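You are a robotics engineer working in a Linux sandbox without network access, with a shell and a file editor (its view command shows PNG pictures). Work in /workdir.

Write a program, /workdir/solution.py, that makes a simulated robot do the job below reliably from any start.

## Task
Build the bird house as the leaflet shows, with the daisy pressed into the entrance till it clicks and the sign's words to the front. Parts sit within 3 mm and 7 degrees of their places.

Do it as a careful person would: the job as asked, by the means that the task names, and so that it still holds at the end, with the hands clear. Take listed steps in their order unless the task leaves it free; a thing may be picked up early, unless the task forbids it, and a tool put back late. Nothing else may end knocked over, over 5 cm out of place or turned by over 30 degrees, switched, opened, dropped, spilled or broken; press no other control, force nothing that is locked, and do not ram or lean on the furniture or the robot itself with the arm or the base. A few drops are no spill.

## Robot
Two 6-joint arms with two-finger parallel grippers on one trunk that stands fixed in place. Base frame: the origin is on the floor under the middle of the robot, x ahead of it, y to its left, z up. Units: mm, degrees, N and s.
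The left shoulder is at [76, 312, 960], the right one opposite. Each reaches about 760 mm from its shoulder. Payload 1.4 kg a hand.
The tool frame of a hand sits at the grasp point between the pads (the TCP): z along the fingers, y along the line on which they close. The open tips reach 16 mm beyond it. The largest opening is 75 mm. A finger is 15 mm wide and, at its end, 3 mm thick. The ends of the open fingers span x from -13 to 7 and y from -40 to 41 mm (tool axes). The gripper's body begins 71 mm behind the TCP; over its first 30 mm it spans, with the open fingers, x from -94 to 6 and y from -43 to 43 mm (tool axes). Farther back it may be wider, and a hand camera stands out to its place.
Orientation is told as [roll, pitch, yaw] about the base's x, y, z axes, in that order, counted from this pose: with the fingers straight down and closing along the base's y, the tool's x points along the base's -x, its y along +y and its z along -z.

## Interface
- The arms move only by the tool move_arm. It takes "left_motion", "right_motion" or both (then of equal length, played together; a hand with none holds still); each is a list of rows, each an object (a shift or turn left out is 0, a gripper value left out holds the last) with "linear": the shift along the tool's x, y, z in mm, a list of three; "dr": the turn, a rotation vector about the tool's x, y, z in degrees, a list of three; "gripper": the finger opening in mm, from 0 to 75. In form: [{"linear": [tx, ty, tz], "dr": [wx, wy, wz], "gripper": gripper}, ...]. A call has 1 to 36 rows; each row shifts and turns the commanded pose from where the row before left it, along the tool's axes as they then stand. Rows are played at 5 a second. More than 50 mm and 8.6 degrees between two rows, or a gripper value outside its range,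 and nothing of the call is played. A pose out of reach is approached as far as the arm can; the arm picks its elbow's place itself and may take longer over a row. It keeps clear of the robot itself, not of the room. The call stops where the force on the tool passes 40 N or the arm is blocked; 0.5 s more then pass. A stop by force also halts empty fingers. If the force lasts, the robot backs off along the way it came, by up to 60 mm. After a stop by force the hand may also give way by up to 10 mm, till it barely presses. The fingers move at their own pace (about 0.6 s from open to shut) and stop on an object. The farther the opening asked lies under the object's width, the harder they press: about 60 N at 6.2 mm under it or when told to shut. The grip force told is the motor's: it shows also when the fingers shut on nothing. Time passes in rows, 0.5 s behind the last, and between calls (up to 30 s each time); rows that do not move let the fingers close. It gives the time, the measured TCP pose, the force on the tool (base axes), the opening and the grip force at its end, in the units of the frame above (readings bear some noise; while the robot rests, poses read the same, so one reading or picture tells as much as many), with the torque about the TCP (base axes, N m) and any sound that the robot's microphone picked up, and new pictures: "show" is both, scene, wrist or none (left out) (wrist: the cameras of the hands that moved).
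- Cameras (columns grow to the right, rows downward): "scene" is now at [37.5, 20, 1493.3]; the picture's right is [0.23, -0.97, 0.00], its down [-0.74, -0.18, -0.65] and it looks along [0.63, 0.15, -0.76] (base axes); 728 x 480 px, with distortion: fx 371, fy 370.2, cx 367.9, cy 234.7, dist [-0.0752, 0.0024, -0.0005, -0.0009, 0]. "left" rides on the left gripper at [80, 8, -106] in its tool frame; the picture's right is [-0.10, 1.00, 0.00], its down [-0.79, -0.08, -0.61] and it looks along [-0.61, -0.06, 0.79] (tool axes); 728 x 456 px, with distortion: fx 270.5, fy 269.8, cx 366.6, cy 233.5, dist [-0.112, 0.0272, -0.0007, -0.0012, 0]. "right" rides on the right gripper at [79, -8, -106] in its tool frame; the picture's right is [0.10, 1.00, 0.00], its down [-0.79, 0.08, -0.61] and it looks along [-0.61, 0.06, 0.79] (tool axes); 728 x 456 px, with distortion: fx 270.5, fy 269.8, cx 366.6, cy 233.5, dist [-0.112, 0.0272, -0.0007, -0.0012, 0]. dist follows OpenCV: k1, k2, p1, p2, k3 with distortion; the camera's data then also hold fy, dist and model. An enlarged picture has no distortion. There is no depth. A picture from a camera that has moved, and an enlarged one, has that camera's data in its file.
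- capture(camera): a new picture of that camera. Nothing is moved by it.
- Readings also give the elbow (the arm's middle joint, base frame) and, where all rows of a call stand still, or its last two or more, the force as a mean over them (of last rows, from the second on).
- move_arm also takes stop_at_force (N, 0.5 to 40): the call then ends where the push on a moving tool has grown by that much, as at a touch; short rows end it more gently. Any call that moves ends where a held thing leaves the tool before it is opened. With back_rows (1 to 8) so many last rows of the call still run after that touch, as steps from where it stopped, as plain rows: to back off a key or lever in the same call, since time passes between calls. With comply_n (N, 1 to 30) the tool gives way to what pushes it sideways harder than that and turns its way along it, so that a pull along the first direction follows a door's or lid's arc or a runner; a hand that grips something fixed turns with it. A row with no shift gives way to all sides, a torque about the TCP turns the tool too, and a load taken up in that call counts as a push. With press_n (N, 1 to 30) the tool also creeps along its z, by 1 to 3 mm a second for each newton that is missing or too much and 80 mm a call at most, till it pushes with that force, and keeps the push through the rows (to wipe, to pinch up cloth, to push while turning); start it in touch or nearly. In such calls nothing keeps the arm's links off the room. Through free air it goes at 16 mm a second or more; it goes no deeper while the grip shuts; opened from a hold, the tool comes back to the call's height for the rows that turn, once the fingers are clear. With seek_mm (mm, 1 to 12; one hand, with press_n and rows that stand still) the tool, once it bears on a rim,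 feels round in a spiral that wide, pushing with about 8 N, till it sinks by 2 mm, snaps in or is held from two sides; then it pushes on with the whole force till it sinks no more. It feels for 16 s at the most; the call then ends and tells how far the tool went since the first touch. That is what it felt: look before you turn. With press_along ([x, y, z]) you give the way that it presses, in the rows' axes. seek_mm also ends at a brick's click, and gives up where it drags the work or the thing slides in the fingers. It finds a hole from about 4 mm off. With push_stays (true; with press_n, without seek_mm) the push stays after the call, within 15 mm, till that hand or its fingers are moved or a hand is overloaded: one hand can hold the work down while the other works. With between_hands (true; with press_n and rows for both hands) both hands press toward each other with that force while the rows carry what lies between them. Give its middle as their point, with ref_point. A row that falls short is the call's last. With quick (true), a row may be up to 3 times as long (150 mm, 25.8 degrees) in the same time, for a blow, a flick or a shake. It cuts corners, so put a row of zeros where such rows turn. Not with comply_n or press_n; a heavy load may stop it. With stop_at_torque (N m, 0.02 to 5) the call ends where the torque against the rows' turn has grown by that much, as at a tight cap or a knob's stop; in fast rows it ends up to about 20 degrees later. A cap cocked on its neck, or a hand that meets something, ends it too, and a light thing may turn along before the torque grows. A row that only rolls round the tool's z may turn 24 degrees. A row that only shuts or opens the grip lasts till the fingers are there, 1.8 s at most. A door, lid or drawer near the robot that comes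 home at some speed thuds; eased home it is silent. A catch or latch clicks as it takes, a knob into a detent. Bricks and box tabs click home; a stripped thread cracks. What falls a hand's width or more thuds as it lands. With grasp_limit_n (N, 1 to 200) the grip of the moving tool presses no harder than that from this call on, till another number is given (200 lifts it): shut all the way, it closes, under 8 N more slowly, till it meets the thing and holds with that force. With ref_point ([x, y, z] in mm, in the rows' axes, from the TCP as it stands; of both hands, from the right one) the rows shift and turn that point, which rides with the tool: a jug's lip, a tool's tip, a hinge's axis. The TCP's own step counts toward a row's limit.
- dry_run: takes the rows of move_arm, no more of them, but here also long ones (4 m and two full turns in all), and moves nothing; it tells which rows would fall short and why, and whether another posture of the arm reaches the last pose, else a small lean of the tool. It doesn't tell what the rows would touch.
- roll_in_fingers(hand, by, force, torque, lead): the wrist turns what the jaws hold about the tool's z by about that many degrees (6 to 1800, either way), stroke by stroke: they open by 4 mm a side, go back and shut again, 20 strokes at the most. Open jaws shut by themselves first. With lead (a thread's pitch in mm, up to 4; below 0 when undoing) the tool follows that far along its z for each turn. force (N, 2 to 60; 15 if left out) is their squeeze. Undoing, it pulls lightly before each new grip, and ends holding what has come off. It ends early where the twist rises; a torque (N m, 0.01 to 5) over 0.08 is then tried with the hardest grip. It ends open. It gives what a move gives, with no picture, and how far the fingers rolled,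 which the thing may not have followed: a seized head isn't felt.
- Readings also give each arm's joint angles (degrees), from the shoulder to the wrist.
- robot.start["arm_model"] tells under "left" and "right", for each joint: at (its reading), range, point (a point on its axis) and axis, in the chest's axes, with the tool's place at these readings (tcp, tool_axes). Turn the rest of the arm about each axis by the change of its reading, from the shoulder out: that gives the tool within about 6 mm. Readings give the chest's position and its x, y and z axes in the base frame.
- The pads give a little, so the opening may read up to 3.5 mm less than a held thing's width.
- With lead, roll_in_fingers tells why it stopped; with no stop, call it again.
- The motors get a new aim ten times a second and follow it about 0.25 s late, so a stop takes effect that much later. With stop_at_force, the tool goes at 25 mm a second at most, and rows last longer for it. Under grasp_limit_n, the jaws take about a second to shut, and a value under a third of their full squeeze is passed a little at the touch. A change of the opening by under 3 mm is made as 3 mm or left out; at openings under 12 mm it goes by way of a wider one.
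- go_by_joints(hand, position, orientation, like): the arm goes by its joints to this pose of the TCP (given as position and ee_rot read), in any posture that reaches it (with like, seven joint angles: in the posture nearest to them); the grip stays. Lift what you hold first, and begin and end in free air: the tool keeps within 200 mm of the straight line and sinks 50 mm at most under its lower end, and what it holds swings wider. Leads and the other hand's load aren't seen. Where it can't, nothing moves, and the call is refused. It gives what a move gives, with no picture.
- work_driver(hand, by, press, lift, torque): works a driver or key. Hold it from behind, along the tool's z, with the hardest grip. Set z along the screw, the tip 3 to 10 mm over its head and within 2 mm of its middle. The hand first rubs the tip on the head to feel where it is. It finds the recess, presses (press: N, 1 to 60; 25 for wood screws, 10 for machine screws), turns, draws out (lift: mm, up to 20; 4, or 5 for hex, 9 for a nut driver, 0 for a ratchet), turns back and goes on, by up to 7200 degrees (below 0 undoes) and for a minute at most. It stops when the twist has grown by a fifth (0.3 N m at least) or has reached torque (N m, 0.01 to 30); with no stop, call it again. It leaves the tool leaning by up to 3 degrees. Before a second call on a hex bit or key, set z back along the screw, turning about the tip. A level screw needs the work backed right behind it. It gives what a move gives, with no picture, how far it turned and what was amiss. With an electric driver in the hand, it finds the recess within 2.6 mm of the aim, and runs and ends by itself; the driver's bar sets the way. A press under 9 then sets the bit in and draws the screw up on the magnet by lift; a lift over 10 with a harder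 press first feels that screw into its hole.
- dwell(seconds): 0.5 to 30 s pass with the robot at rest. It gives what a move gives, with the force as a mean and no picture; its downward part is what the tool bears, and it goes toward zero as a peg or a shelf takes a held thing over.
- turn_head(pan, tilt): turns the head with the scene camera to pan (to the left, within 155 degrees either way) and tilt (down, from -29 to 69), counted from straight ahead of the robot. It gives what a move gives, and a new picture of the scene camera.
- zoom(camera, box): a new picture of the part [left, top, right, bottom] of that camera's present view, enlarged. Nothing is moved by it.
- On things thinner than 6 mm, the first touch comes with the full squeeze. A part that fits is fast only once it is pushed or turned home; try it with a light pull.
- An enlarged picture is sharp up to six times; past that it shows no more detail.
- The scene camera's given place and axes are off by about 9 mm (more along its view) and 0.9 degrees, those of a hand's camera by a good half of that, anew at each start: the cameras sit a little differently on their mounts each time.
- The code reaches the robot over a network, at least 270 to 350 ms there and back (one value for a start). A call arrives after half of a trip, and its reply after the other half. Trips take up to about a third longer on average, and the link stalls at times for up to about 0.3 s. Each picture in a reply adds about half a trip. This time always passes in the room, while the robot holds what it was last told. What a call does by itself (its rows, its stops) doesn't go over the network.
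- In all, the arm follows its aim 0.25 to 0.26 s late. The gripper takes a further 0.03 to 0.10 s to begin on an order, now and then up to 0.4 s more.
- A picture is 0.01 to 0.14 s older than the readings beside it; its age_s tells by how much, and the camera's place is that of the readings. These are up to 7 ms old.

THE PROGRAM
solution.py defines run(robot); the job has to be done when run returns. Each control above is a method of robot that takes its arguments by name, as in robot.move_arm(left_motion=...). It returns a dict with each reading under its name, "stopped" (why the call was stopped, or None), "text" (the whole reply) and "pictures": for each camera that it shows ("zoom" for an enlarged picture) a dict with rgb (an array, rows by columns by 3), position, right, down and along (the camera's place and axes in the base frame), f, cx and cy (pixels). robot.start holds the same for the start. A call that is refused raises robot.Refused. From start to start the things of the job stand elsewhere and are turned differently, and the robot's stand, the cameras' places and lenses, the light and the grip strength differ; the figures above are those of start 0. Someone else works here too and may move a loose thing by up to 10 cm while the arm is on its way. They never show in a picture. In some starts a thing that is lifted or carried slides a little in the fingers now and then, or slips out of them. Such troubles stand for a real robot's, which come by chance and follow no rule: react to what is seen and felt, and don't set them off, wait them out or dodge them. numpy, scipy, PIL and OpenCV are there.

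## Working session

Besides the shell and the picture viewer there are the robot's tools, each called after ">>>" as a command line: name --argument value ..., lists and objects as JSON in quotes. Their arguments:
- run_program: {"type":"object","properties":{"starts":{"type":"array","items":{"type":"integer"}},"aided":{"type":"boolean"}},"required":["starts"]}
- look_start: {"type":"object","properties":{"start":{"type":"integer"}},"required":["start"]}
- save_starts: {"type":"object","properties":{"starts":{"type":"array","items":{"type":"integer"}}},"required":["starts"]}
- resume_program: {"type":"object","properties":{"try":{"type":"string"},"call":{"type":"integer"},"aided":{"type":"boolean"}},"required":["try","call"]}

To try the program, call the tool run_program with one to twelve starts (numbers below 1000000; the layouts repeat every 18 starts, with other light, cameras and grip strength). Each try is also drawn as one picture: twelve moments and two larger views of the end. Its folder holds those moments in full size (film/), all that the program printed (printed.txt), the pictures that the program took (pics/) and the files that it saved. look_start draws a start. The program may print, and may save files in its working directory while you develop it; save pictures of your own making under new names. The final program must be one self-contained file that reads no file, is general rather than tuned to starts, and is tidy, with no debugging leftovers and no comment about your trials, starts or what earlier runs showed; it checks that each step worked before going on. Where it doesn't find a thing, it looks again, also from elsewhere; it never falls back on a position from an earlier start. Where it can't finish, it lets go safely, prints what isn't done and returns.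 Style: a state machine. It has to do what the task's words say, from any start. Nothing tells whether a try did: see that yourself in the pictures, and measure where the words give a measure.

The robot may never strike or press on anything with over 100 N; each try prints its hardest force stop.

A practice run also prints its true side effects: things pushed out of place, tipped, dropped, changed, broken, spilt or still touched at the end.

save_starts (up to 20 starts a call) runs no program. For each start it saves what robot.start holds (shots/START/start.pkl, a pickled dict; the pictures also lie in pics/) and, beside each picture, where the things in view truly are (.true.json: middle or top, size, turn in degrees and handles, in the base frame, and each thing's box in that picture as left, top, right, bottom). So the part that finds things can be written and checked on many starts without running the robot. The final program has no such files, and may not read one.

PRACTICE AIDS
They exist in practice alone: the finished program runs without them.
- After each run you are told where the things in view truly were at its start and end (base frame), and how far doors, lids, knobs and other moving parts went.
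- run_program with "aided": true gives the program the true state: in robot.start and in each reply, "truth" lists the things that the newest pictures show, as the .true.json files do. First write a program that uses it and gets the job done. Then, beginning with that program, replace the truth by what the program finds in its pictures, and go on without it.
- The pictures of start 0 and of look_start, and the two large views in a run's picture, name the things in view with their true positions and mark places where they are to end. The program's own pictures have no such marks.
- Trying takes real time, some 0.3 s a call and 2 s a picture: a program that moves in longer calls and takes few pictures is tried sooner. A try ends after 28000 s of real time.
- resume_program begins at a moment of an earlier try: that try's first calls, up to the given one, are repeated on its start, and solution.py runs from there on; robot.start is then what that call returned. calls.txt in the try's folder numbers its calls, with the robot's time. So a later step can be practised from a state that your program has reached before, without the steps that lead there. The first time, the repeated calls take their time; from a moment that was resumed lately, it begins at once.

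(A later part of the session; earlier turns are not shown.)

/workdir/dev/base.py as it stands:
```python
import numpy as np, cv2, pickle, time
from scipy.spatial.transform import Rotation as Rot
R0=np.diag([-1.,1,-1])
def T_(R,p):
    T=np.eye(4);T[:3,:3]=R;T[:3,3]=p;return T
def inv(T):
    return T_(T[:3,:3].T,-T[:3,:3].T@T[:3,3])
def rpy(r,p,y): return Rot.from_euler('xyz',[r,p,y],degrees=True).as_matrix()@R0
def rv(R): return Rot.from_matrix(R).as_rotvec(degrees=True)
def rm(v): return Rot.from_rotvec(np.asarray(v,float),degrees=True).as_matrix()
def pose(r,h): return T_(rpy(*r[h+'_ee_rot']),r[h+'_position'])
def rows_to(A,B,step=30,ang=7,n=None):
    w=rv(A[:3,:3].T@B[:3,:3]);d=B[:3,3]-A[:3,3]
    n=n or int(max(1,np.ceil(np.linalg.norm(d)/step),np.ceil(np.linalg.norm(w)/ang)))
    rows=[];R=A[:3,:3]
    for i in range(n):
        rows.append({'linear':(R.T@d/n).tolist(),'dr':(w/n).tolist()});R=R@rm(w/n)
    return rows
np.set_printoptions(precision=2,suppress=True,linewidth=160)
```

>>> run_program --starts '[0]'

```text
start 0: the program ran to its end; ended at 73 s after 62 calls; force stops 0; side effects: none; picture: runs/003_start0/film.png
truly, at the start (base frame, mm): lawn plate middle [487.0, 36.0, 758.0], turned -91.0 degrees; corner post middle [377.0, 444.0, 812.0], turned -96.0 degrees; corner post middle [370.0, 374.0, 812.0], turned -96.0 degrees; corner post middle [362.0, 304.0, 812.0], turned -96.0 degrees; corner post middle [355.0, 235.0, 812.0], turned -96.0 degrees; side wall middle [462.0, 395.0, 806.0], turned -96.0 degrees; side wall middle [449.0, 265.0, 806.0], turned -96.0 degrees; plain gable middle [572.0, 384.0, 833.0], turned -96.0 degrees; entrance gable middle [558.0, 254.0, 833.0], turned -96.0 degrees; pitched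 roof middle [573.0, -189.0, 802.0], turned -89.0 degrees; picket fence middle [382.0, -154.0, 782.0], turned -89.0 degrees; picket fence middle [385.0, -254.0, 782.0], turned -89.0 degrees; garden sign middle [467.0, -332.0, 800.0], turned -89.0 degrees; wooden bird middle [582.0, -333.0, 779.0], turned -89.0 degrees; daisy ring middle [467.0, -214.0, 768.0], turned -94.0 degrees; art brush middle [340.0, -540.0, 755.0], turned -90.0 degrees
truly, at the end (base frame, mm): lawn plate middle [487.0, 36.0, 758.0], turned -91.0 degrees; corner post middle [370.0, 374.0, 812.0], turned -96.0 degrees; corner post middle [362.0, 304.0, 812.0], turned -96.0 degrees; corner post middle [355.0, 235.0, 812.0], turned -96.0 degrees; side wall middle [462.0, 395.0, 806.0], turned -96.0 degrees; side wall middle [449.0, 265.0, 806.0], turned -96.0 degrees; plain gable middle [572.0, 384.0, 833.0], turned -96.0 degrees; entrance gable middle [558.0, 254.0, 833.0], turned -96.0 degrees; pitched roof middle [573.0, -189.0, 802.0], turned -89.0 degrees; picket fence middle [382.0, -154.0, 782.0], turned -89.0 degrees; picket fence middle [385.0, -254.0, 782.0], turned -89.0 degrees; garden sign middle [467.0, -332.0, 800.0], turned -89.0 degrees; wooden bird middle [582.0, -333.0, 779.0], turned -89.0 degrees; daisy ring middle [467.0, -214.0, 768.0], turned -94.0 degrees; wall board middle [475.0, 328.0, 763.0], turned -96.0 degrees; art brush middle [340.0, -540.0, 755.0], turned -90.0 degrees
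470.  40. 883.] err [-70.5 130.7  -1.4] rot [-0.3 -0.4 -0. ] F [-0.3, 0.4, -0.2] None
left t 57.4 real 0.6 n 1 cmd [470.  40. 882.] err [-70.5 130.7  -0.4] rot [-0.3 -0.4 -0. ] F [-0.6, 0.5, 0.7] None
left t 58.4 real 0.3 n 1 cmd [470.  40. 881.] err [-70.8 130.8  -0.9] rot [-0.3 -0.4 -0. ] F [0.5, -0.5, -0.1] None
left t 59.4 real 0.3 n 1 cmd [470.  40. 880.] err [-70.7 130.9  -0.1] rot [-0.3 -0.4 -0. ] F [0.3, 0.1, 0.5] None
left t 61.8 real 1.3 n 7 cmd [470.  40. 880.] err [-70.9 132.4  -3.8] rot [-0.14 -0.28  0.5 ] F [5.3, -2.7, -0.7] None
left t 64.3 real 1.6 n 7 cmd [470.  40. 880.] err [-71.  132.3  -3.1] rot [ 0.1 -0.2  0.3] F [-5.0, 1.6, -1.0] None
left t 67.9 real 1.6 n 13 cmd [470.  40. 820.] err [-70.7 129.9  -1.5] rot [-0.1 -0.5 -0.5] F [2.9, -1.9, -0.7] None
zoom 0.749079704284668
time_s: 69.9
left_position: [399.6, 169.8, 818.2]
left_ee_rot: [-0.1, -0.5, -0.2]
left_force: [0.3, -0.5, 0.2]
left_mean force: [0.37, -0.53, 0.19]
left_ft_torque: [-0.03, -0.01, -0.01]
left_finger_gap: 20.3
left_grip_force: 0.1
left_joint angles: [18.8, 36.6, 0.0, 93.8, 49.0, 90.1, 18.6]
left_elbow: [227.9, 243.1, 1172.1]
right_position: [267.1, -452.1, 989.1]
right_ee_rot: [-0.6, 0.0, -0.1]
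right_force: [0.0, 0.2, 0.5]
right_mean force: [-0.03, 0.16, -0.14]
right_ft_torque: [-0.01, 0.0, 0.01]
right_finger_gap: 74.9
right_grip_force: 0.0
right_joint angles: [-30.9, 4.4, 0.0, 98.0, 77.3, 90.5, -30.9]
right_elbow: [93.9, -321.2, 1223.0]
left joints allow a turn about the tool's z of: [140.0, -100.0]
chest position: [0.1, 0.2, 960.0]
chest axes: [[1.0, 0.0, 0.0], [0.0, 1.0, 0.0], [0.0, 0.0, 1.0]]
head pan, tilt: [13.5, 49.3]
time_s: 71.8
left_position: [399.6, 170.0, 818.2]
left_ee_rot: [-0.1, -0.5, -0.2]
left_force: [0.1, 0.0, 0.7]
left_mean force: [1.23, -0.58, -0.27]
left_ft_torque: [-0.02, 0.01, 0.04]
left_finger_gap: 0.0
left_grip_force: 41.3
left_joint angles: [18.8, 36.6, 0.0, 93.9, 49.1, 90.1, 18.6]
left_elbow: [227.9, 243.1, 1172.1]
right_position: [267.1, -452.1, 989.1]
right_ee_rot: [-0.6, 0.0, -0.1]
right_force: [0.0, -0.7, -0.7]
right_mean force: [0.12, -0.12, 0.12]
right_ft_torque: [0.0, 0.03, -0.01]
right_finger_gap: 74.9
right_grip_force: 0.1
right_joint angles: [-30.9, 4.4, 0.0, 98.0, 77.3, 90.5, -30.9]
right_elbow: [93.9, -321.2, 1223.0]
left joints allow a turn about the tool's z of: [140.0, -100.0]
chest position: [0.1, 0.2, 960.0]
chest axes: [[1.0, 0.0, 0.0], [0.0, 1.0, 0.0], [0.0, 0.0, 1.0]]
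head pan, tilt: [13.5, 49.3]
total 31.445958852767944
```

View /workdir/dev/v.png

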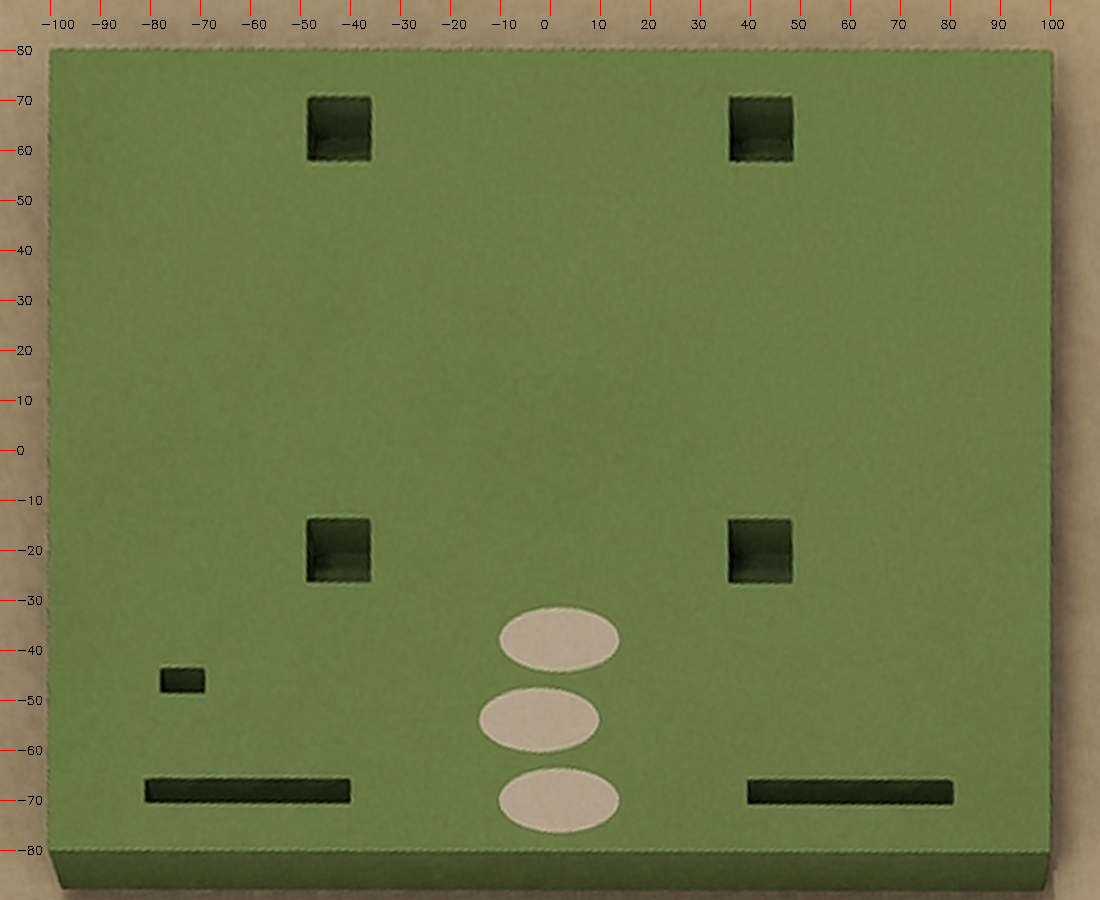

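```bash
cd /workdir; head -c 9000 runs/003_start0/printed.txt; head -8 runs/003_start0/calls.txt; ls runs/003_start0/pics
```

```text
left t 2.1 real 0.7 n 7 cmd [ 330.  300. 1000.] err [-0.5  0.6  0.1] rot [ 0.1 -0.2  0. ] F [-4.0, 0.0, -1.6] None
left t 4.1 real 1.7 n 10 cmd [ 470.   40. 1000.] err [-72.2 130.7  -0.8] rot [-0.4 -0.4 -0. ] F [-1.5, 1.3, -1.2] None
time_s: 4.1
left_position: [397.8, 170.7, 999.2]
left_ee_rot: [-0.4, -0.4, 0.0]
left_force: [-1.5, 1.3, -1.2]
left_ft_torque: [-0.02, -0.01, -0.02]
left_finger_gap: 74.9
left_grip_force: 0.1
left_joint angles: [18.6, 30.6, 0.0, 61.1, 87.8, 89.8, 18.6]
left_elbow: [205.9, 251.2, 1187.1]
left hand out of reach, approached as far as the arm can: row 6 (row 6: joint 4 at its end (1 is at the shoulder); short by 31.0 mm and 0.0 degrees)
right_position: [267.2, -452.2, 989.1]
right_ee_rot: [-0.6, 0.0, -0.1]
right_force: [-0.1, 0.0, 0.6]
right_ft_torque: [-0.01, -0.02, 0.0]
right_finger_gap: 74.9
right_grip_force: 0.0
right_joint angles: [-30.9, 4.4, 0.0, 98.0, 77.3, 90.6, -30.9]
right_elbow: [93.9, -321.2, 1223.0]
left joints allow a turn about the tool's z of: [140.0, -100.0]
chest position: [0.1, 0.2, 960.0]
chest axes: [[1.0, 0.0, 0.0], [0.0, 1.0, 0.0], [0.0, 0.0, 1.0]]
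head pan, tilt: [13.5, 49.3]
left t 6.1 real 1.2 n 4 cmd [470.  40. 880.] err [-71.5 129.5  -0.7] rot [-0.4 -0.4 -0. ] F [3.5, -1.1, 0.8] None
left t 7.3 real 0.4 n 1 cmd [470.  40. 880.] err [-71.6 129.9  -0.8] rot [-0.4 -0.3 -0. ] F [0.6, -0.4, 0.3] None
left t 8.3 real 0.3 n 1 cmd [470.  40. 880.] err [-71.6 129.9  -0.8] rot [-0.4 -0.3 -0. ] F [0.2, 0.2, 0.4] None
left t 9.4 real 0.4 n 1 cmd [470.  40. 880.] err [-71.7 129.9  -0.8] rot [-0.4 -0.3 -0. ] F [-0.2, 0.9, 0.9] None
left t 10.4 real 0.6 n 1 cmd [471.  40. 880.] err [-72.3 130.2  -1.9] rot [-0.3 -0.2  0.1] F [-1.8, 0.7, 0.4] None
left t 11.5 real 0.3 n 1 cmd [472.  40. 880.] err [-71.8 130.2  -1.2] rot [-0.3 -0.2  0.1] F [-2.4, 0.4, 0.2] None
left t 12.5 real 0.3 n 1 cmd [473.  40. 880.] err [-71.8 129.2  -1.8] rot [-0.4 -0.3 -0. ] F [-6.3, 2.1, 0.1] None
left t 13.6 real 0.3 n 1 cmd [474.  40. 880.] err [-72.  129.9  -1.8] rot [-0.3 -0.3  0.1] F [-5.7, 1.1, -0.4] None
left t 14.6 real 0.3 n 1 cmd [475.  40. 880.] err [-71.3 129.6  -1.7] rot [-0.4 -0.3  0.1] F [-1.1, 0.7, 0.3] None
left t 15.7 real 0.6 n 1 cmd [476.  40. 880.] err [-71.8 129.9  -1.8] rot [-0.4 -0.3  0.1] F [-4.4, 1.2, 0.4] None
left t 16.7 real 0.3 n 1 cmd [477.  40. 880.] err [-71.2 129.8  -2. ] rot [-0.4 -0.3  0.1] F [-1.9, -0.4, 0.5] None
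left t 17.7 real 0.3 n 1 cmd [478.  40. 880.] err [-71.1 129.5  -1.9] rot [-0.4 -0.3  0.1] F [-5.8, 0.9, -0.8] None
left t 18.7 real 0.3 n 1 cmd [477.  40. 880.] err [-70.3 129.5  -1.7] rot [-0.4 -0.4  0.1] F [4.0, -2.5, 0.6] None
left t 19.7 real 0.3 n 1 cmd [476.  40. 880.] err [-69.6 129.4  -1.9] rot [-0.3 -0.3  0.1] F [0.7, -1.0, 0.4] None
left t 20.8 real 0.7 n 1 cmd [475.  40. 880.] err [-71.7 129.6  -4.3] rot [-0.1  0.2 -0.1] F [3.8, -0.7, -0.1] None
left t 21.8 real 0.4 n 1 cmd [474.  40. 880.] err [-70.9 130.6  -4. ] rot [-0.2  0.   0. ] F [1.2, -0.9, 1.2] None
left t 22.8 real 0.4 n 1 cmd [473.  40. 880.] err [-71.4 129.9  -3.9] rot [-0.1  0.  -0.1] F [4.8, -1.4, 1.0] None
left t 23.9 real 0.3 n 1 cmd [472.  40. 880.] err [-70.8 130.4  -3.4] rot [-0.1  0.  -0.1] F [1.0, -1.2, -0.5] None
left t 24.9 real 0.3 n 1 cmd [471.  40. 880.] err [-71.4 130.2  -4.2] rot [-0.1  0.1 -0.1] F [4.0, -1.3, 0.1] None
left t 26.0 real 0.7 n 1 cmd [470.  40. 880.] err [-70.6 131.6  -3.8] rot [-0.1  0.   0. ] F [4.9, -1.4, -0.8] None
left t 27.1 real 0.3 n 1 cmd [470.  41. 880.] err [-71.4 130.   -4.3] rot [-0.1  0.1 -0.1] F [1.0, 0.0, 0.0] None
left t 28.1 real 0.3 n 1 cmd [470.  42. 880.] err [-71.7 129.8  -4.9] rot [-0.1  0.2  0. ] F [1.6, -0.9, -0.3] None
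left t 29.2 real 0.3 n 1 cmd [470.  43. 880.] err [-72.  129.3  -4.5] rot [-0.1  0.1  0. ] F [2.2, 0.2, -0.8] None
left t 30.3 real 0.3 n 1 cmd [470.  44. 880.] err [-71.7 129.9  -3.8] rot [-0.1  0.   0. ] F [4.2, -2.8, 0.4] None
left t 31.3 real 0.5 n 1 cmd [470.  45. 880.] err [-71.8 129.5  -4.8] rot [-0.1  0.   0. ] F [1.5, -0.9, -0.2] None
left t 32.4 real 0.3 n 1 cmd [470.  46. 880.] err [-71.7 129.5  -4.4] rot [-0.2  0.   0. ] F [1.8, -1.6, 0.3] None
left t 33.4 real 0.3 n 1 cmd [470.  47. 880.] err [-71.6 129.8  -4.3] rot [-0.1  0.   0. ] F [0.2, 0.1, -0.7] None
left t 34.4 real 0.3 n 1 cmd [470.  48. 880.] err [-71.3 129.4  -4. ] rot [-0.1  0.   0. ] F [1.2, -0.9, -0.5] None
left t 35.5 real 0.3 n 1 cmd [470.  47. 880.] err [-71.6 129.7  -4.2] rot [-0.1  0.  -0.1] F [-1.6, 1.2, -0.3] None
left t 36.5 real 0.6 n 1 cmd [470.  46. 880.] err [-71.6 130.9  -3.9] rot [-0.1  0.  -0.1] F [1.6, 0.2, -0.2] None
left t 37.5 real 0.3 n 1 cmd [470.  45. 880.] err [-71.4 130.4  -3.3] rot [-0.2 -0.2 -0.2] F [3.8, -1.7, -0.3] None
left t 38.6 real 0.3 n 1 cmd [470.  44. 880.] err [-71.5 131.2  -3.5] rot [-0.2 -0.1 -0.1] F [0.0, 0.0, 0.0] None
left t 39.6 real 0.3 n 1 cmd [470.  43. 880.] err [-71.6 131.7  -3.4] rot [-0.2 -0.1 -0.1] F [-4.1, 1.6, -0.4] None
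left t 40.7 real 0.3 n 1 cmd [470.  42. 880.] err [-70.1 132.3  -2.4] rot [-0.3 -0.4  0.1] F [4.7, -1.9, -0.1] None
left t 41.8 real 0.6 n 1 cmd [470.  41. 880.] err [-70.6 131.6  -2.3] rot [-0.3 -0.4 -0.1] F [-0.7, 1.1, -0.8] None
left t 42.8 real 0.3 n 1 cmd [470.  40. 880.] err [-71.3 131.   -2.5] rot [-0.3 -0.3 -0.1] F [-0.3, -0.9, 0.2] None
left t 43.9 real 0.3 n 1 cmd [470.  40. 881.] err [-71.7 131.5  -3.1] rot [-0.2 -0.2 -0. ] F [-0.4, 0.0, -1.1] None
left t 44.9 real 0.3 n 1 cmd [470.  40. 882.] err [-71.6 131.3  -4.3] rot [-0.2 -0.2 -0. ] F [-0.4, 1.1, -0.3] None
left t 45.9 real 0.3 n 1 cmd [470.  40. 883.] err [-71.2 131.4  -2.7] rot [-0.2 -0.2 -0. ] F [1.6, -1.0, -0.7] None
left t 47.0 real 0.5 n 1 cmd [470.  40. 884.] err [-71.7 131.1  -3.7] rot [-0.2 -0.1 -0. ] F [-1.2, 0.7, -1.7] None
left t 48.0 real 0.3 n 1 cmd [470.  40. 885.] err [-71.5 132.   -4.2] rot [-0.2 -0.   0.1] F [-4.5, 1.9, -1.2] None
left t 49.0 real 0.3 n 1 cmd [470.  40. 886.] err [-71.3 131.5  -4.7] rot [-0.2 -0.1 -0. ] F [0.2, 0.4, -0.2] None
left t 50.1 real 0.3 n 1 cmd [470.  40. 887.] err [-71.9 131.1  -4.7] rot [-0.1  0.1  0. ] F [-3.7, 2.0, -0.3] None
left t 51.1 real 0.3 n 1 cmd [470.  40. 888.] err [-72.1 130.9  -4.9] rot [-0.1  0.  -0.1] F [-3.9, 1.6, -0.8] None
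left t 52.2 real 0.5 n 1 cmd [470.  40. 887.] err [-71.  132.2  -4. ] rot [-0.1 -0.   0.2] F [-4.2, 0.0, -0.5] None
left t 53.2 real 0.3 n 1 cmd [470.  40. 886.] err [-71.  131.   -3.2] rot [-0.2 -0.2 -0. ] F [0.8, -1.0, 0.7] None
left t 54.2 real 0.3 n 1 cmd [470.  40. 885.] err [-70.9 130.9  -2.2] rot [-0.2 -0.2 -0. ] F [0.2, 0.8, 0.6] None
left t 55.3 real 0.3 n 1 cmd [470.  40. 884.] err [-70.9 130.9  -1.7] rot [-0.2 -0.2 -0. ] F [0.4, -0.9, 0.7] None
left t 56.3 real 0.3 n 1 cmd [470.  40. 883.] err [-70.5 130.7  -1.4] rot [-0.3 -0.4 -0. ] F [-0.3, 0.4, -0.2] None
left t 57.4 real 0.6 n 1 cmd [470.  40. 882.] err [-70.5 130.7  -0.4] rot [-0.3 -0.4 -0. ] F [-0.6, 0.5, 0.7] None
left t 58.4 real 0.3 n 1 cmd [470.  40. 881.] err [-70.8 130.8  -0.9] rot [-0.3 -0.4 -0. ] F [0.5, -0.5, -0.1] None
left t 59.4 real 0.3 n 1 cmd [470.  40. 880.] err [-70.7 130.9  -0.1] rot [-0.3 -0.4 -0. ] F [0.3, 0.1, 0.5] None
left t 61.8 real 1.3 n 7 cmd [470.  40. 880.] err [-70.9 132.4  -3.8] rot [-0.14 -0.28  0.5 ] F [5.3, -2.7, -0.7] None
left t 64.3 real 1.6 n 7 cmd [470.  40. 880.] err [-71.  132.3  -3.1] rot [ 0.1 -0.2  0.3] F [-5.0, 1.6, -1.0] None
left t 67.9 real 1.6 n 13 cmd [470.  40. 820.] err [-70.7 129.9  -1.5] rot [-0.1 -0.5 -0.5] F [2.9, -1.9, -0.7] None
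zoom 0.749079704284668
time_s: 69.9
left_position: [399.6, 169.8, 818.2]
left_ee_rot: [-0.1, -0.5, -0.2]
left_force: [0.3, -0.5, 0.2]
left_mean force: [0.37, -0.53, 0.19]
left_ft_torque: [-0.03, -0.01, -0.01]
left_finger_gap: 20.3
left_grip_force: 0.1
left_joint angles: [18.8, 36.6, 0.0, 93.8, 49.0, 90.1, 18.6]
left_elbow: [227.9, 243.1, 1172.1]
right_position: [267.1, -452.1, 989.1]
right_ee_rot: [-0.6, 0.0, -0.1]
right_force: [0.0, 0.2, 0.5]
right_mean force: [-0.03, 0.16, -0.14]
right_ft_torque: [-0.01, 0.0, 0.01]
right_finger_gap: 74.9
right_grip_force: 0.0
right_joint angles: [-30.9, 4.4, 0.0, 98.0, 77.3, 90.5, -30.9]
right_elbow: [93.9, -321.2, 1223.0]
left joints allow a turn about the tool's z of: [140.0, -100.0]
chest position: [0.1, 0.2, 960.0]
chest axes: [[1.0, 0.0, 0.0], [0.0, 1.0, 0.0], [0.0, 0.0, 1.0]]
head pan, tilt: [13.5, 49.3]
time_s: 71.8
left_position: [399.6, 170.0, 818.2]
left_ee_rot: [-0.1, -0.5, -0.2]
left_force: [0.1, 0.0, 0.7]
left_mean force: [1.23, -0.58, -0.27]
left_ft_torque: [-0.02, 0.01, 0.04]
left_finger_gap: 0.0
left_grip_force: 41.3
left_joint angles: [18.8, 36.6, 0.0, 93.9, 49.1, 90.1, 18.6]
left_elbow: [227.9, 243.1, 1172.1]
right_position: [267.1, -452.1, 989.1]
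right_ee_rot: [-0.6, 0.0, -0.1]
right_force: [0.0, -0.7, -0.7]
right_mean force: [0.12, -0.12, 0.12]
right_ft_torque: [0.0, 0.03, -0.01]
right_finger_gap: 74.9
right_grip_force: 0.1
right_joint angles: [-30.9, 4.4, 0.0, 98.0, 77.3, 90.5, -30.9]
right_elbow: [93.9, -321.2, 1223.0]
left joi1 2.1 s move_arm
2 4.1 s move_arm
3 6.1 s move_arm
4 7.3 s move_arm
5 8.3 s move_arm
6 9.4 s move_arm
7 10.4 s move_arm
8 11.5 s move_arm
000_left.json
000_left.png
000_right.json
000_right.png
000_scene.json
000_scene.png
002_left.json
002_left.png
002_scene.json
002_scene.png
003_left.json
003_left.png
065_left.json
065_left.png
067_left.json
067_left.png
068_left.json
068_left.png
070_zoom.json
070_zoom.png
071_left.json
071_left.png
072_zoom.json
072_zoom.png
073_left.json
073_left.png
073_scene.json
073_scene.png
074_zoom.json
074_zoom.png
```

```bash
cd /workdir && cat > dev/kin.py <<'EOF'
from base import *
class Arm:
    def __init__(s,start,h):
        m=start['arm_model'][h]
        idx=[0,1,3,4,5,6]
        s.at=np.array(m['at'])[idx];s.rng=np.array(m['range'])[idx]
        s.pt=np.array(m['point'])[idx]+np.array(start['chest position']);s.ax=np.array(m['axis'])[idx]
        s.ax/=np.linalg.norm(s.ax,axis=1)[:,None]
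        s.T0=T_(Rot.from_matrix(np.array(m['tool_axes']).T).as_matrix(),np.array(m['tcp'])+start['chest position'])
    def fk(s,q,full=False):
        T=np.eye(4);P=[];A=[]
        for i in range(6):
            P.append(T[:3,:3]@s.pt[i]+T[:3,3]);A.append(T[:3,:3]@s.ax[i])
            R=cv2.Rodrigues(s.ax[i]*np.radians(q[i]-s.at[i]))[0]
            T=T@T_(R,s.pt[i]-R@s.pt[i])
        T=T@s.T0
        return (T,np.array(P),np.array(A)) if full else T
    def ik(s,G,q=None):
        q=(s.at if q is None else q).copy()
        for it in range(60):
            T,P,A=s.fk(q,True)
            e=np.r_[G[:3,3]-T[:3,3],200*cv2.Rodrigues(G[:3,:3]@T[:3,:3].T)[0].ravel()]
            if np.linalg.norm(e)<.05: break
            J=np.vstack([np.cross(A,T[:3,3]-P).T,200*A.T])
            dq=np.degrees(np.linalg.solve(J.T@J+25*np.eye(6),J.T@e))
            q+=dq*min(1,20/np.abs(dq).max())
        return q,np.linalg.norm(e)
    def margin(s,G,q=None):
        q,e=s.ik(G,q)
        return -99 if e>1 else min((q-s.rng[:,0]).min(),(s.rng[:,1]-q).min())
EOF
cd dev && python3 - <<'EOF'
from kin import *
s=pickle.load(open('../shots/0/start.pkl','rb'))
a=Arm(s,'left')
print(a.fk(np.array([18.8, 36.6, 93.8, 49.0, 90.1, 18.6])))
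print('max z with vertical hand; rows x, cols y (left arm)')
for yaw in (0,-45,-90,90):
    print('yaw',yaw, [y for y in range(-150,501,100)])
    for x in range(250,701,75):
        out=[]
        for y in range(-150,501,100):
            zs=[];q=None
            for z in range(780,1100,10):
                G=T_(rpy(0,0,yaw),[x,y,z]);q,e=a.ik(G,q)
                if e<1 and min((q-a.rng[:,0]).min(),(a.rng[:,1]-q).min())>0: zs.append(z)
                if e>1:q=None
            out.append(f'{zs[0]}-{zs[-1]:4d}' if zs else '   --   ')
        print(x,' '.join(out))
EOF
python3 - <<'EOF'
import cv2,numpy as np
d='/workdir/runs/003_start0/pics/'
ims=[cv2.resize(cv2.imread(d+n+'.png'),(728,456)) for n in ('002_left','067_left','068_left','072_zoom','074_zoom','073_scene')]
cv2.imwrite('/workdir/dev/v.png',np.vstack([np.hstack(ims[i:i+2]) for i in (0,2,4)]))
EOF
```

```text
[[ -1.     0.     0.01 400.  ]
 [  0.     1.    -0.   170.07]
 [ -0.01  -0.    -1.   818.09]
 [  0.     0.     0.     1.  ]]
max z with vertical hand; rows x, cols y (left arm)
yaw 0 [-150, -50, 50, 150, 250, 350, 450]
250 780- 880 780- 980 780-1020 780-1030 780-1030 780-1030 780-1030
325    --    780- 940 780-1000 780-1020 780-1030 780-1030 780-1020
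400    --    780- 840 780- 950 780- 990 780-1000 780-1000 780- 990
475    --       --    780- 830 780- 920 780- 940 780- 940 780- 920
550    --       --       --       --       --       --       --   
625    --       --       --       --       --       --       --   
700    --       --       --       --       --       --       --   
yaw -45 [-150, -50, 50, 150, 250, 350, 450]
250 780- 810 780- 960 780-1010 780-1030 780-1030 780-1030 780-1030
325    --    780- 920 780- 990 780-1020 780-1030 780-1030 780-1020
400    --    780- 790 780- 940 780- 990 780-1000 780-1010 780-1000
475    --       --    780- 820 780- 920 780- 950 780- 960 780- 940
550    --       --       --       --    780- 820 780- 840    --   
625    --       --       --       --       --       --       --   
700    --       --       --       --       --       --       --   
yaw -90 [-150, -50, 50, 150, 250, 350, 450]
250 780- 810 780- 970 780-1020 780-1030 780-1020 780-1020    --   
325    --    780- 930 780-1000 780-1020 780-1030 780-1030 780-1030
400    --    780- 840 780- 960 780-1000 780-1020 780-1020 780-1010
475    --       --    780- 870 780- 950 780- 980 780- 980 780- 980
550    --       --       --    780- 820 780- 890 780- 910 780- 890
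625    --       --       --       --       --       --       --   
700    --       --       --       --       --       --       --   
yaw 90 [-150, -50, 50, 150, 250, 350, 450]
250    --       --       --       --    780-1020 780-1020 780-1030
325    --       --       --    780-1030 780-1030 780-1030 780-1020
400    --       --       --    780-1010 780-1020 780-1020 780-1000
475    --       --    780- 940 780- 980 780- 980 780- 980 780- 950
550    --       --    780- 790 780- 890 780- 910 780- 890 780- 820
625    --       --       --       --       --       --       --   
700    --       --       --       --       --       --       --   
```

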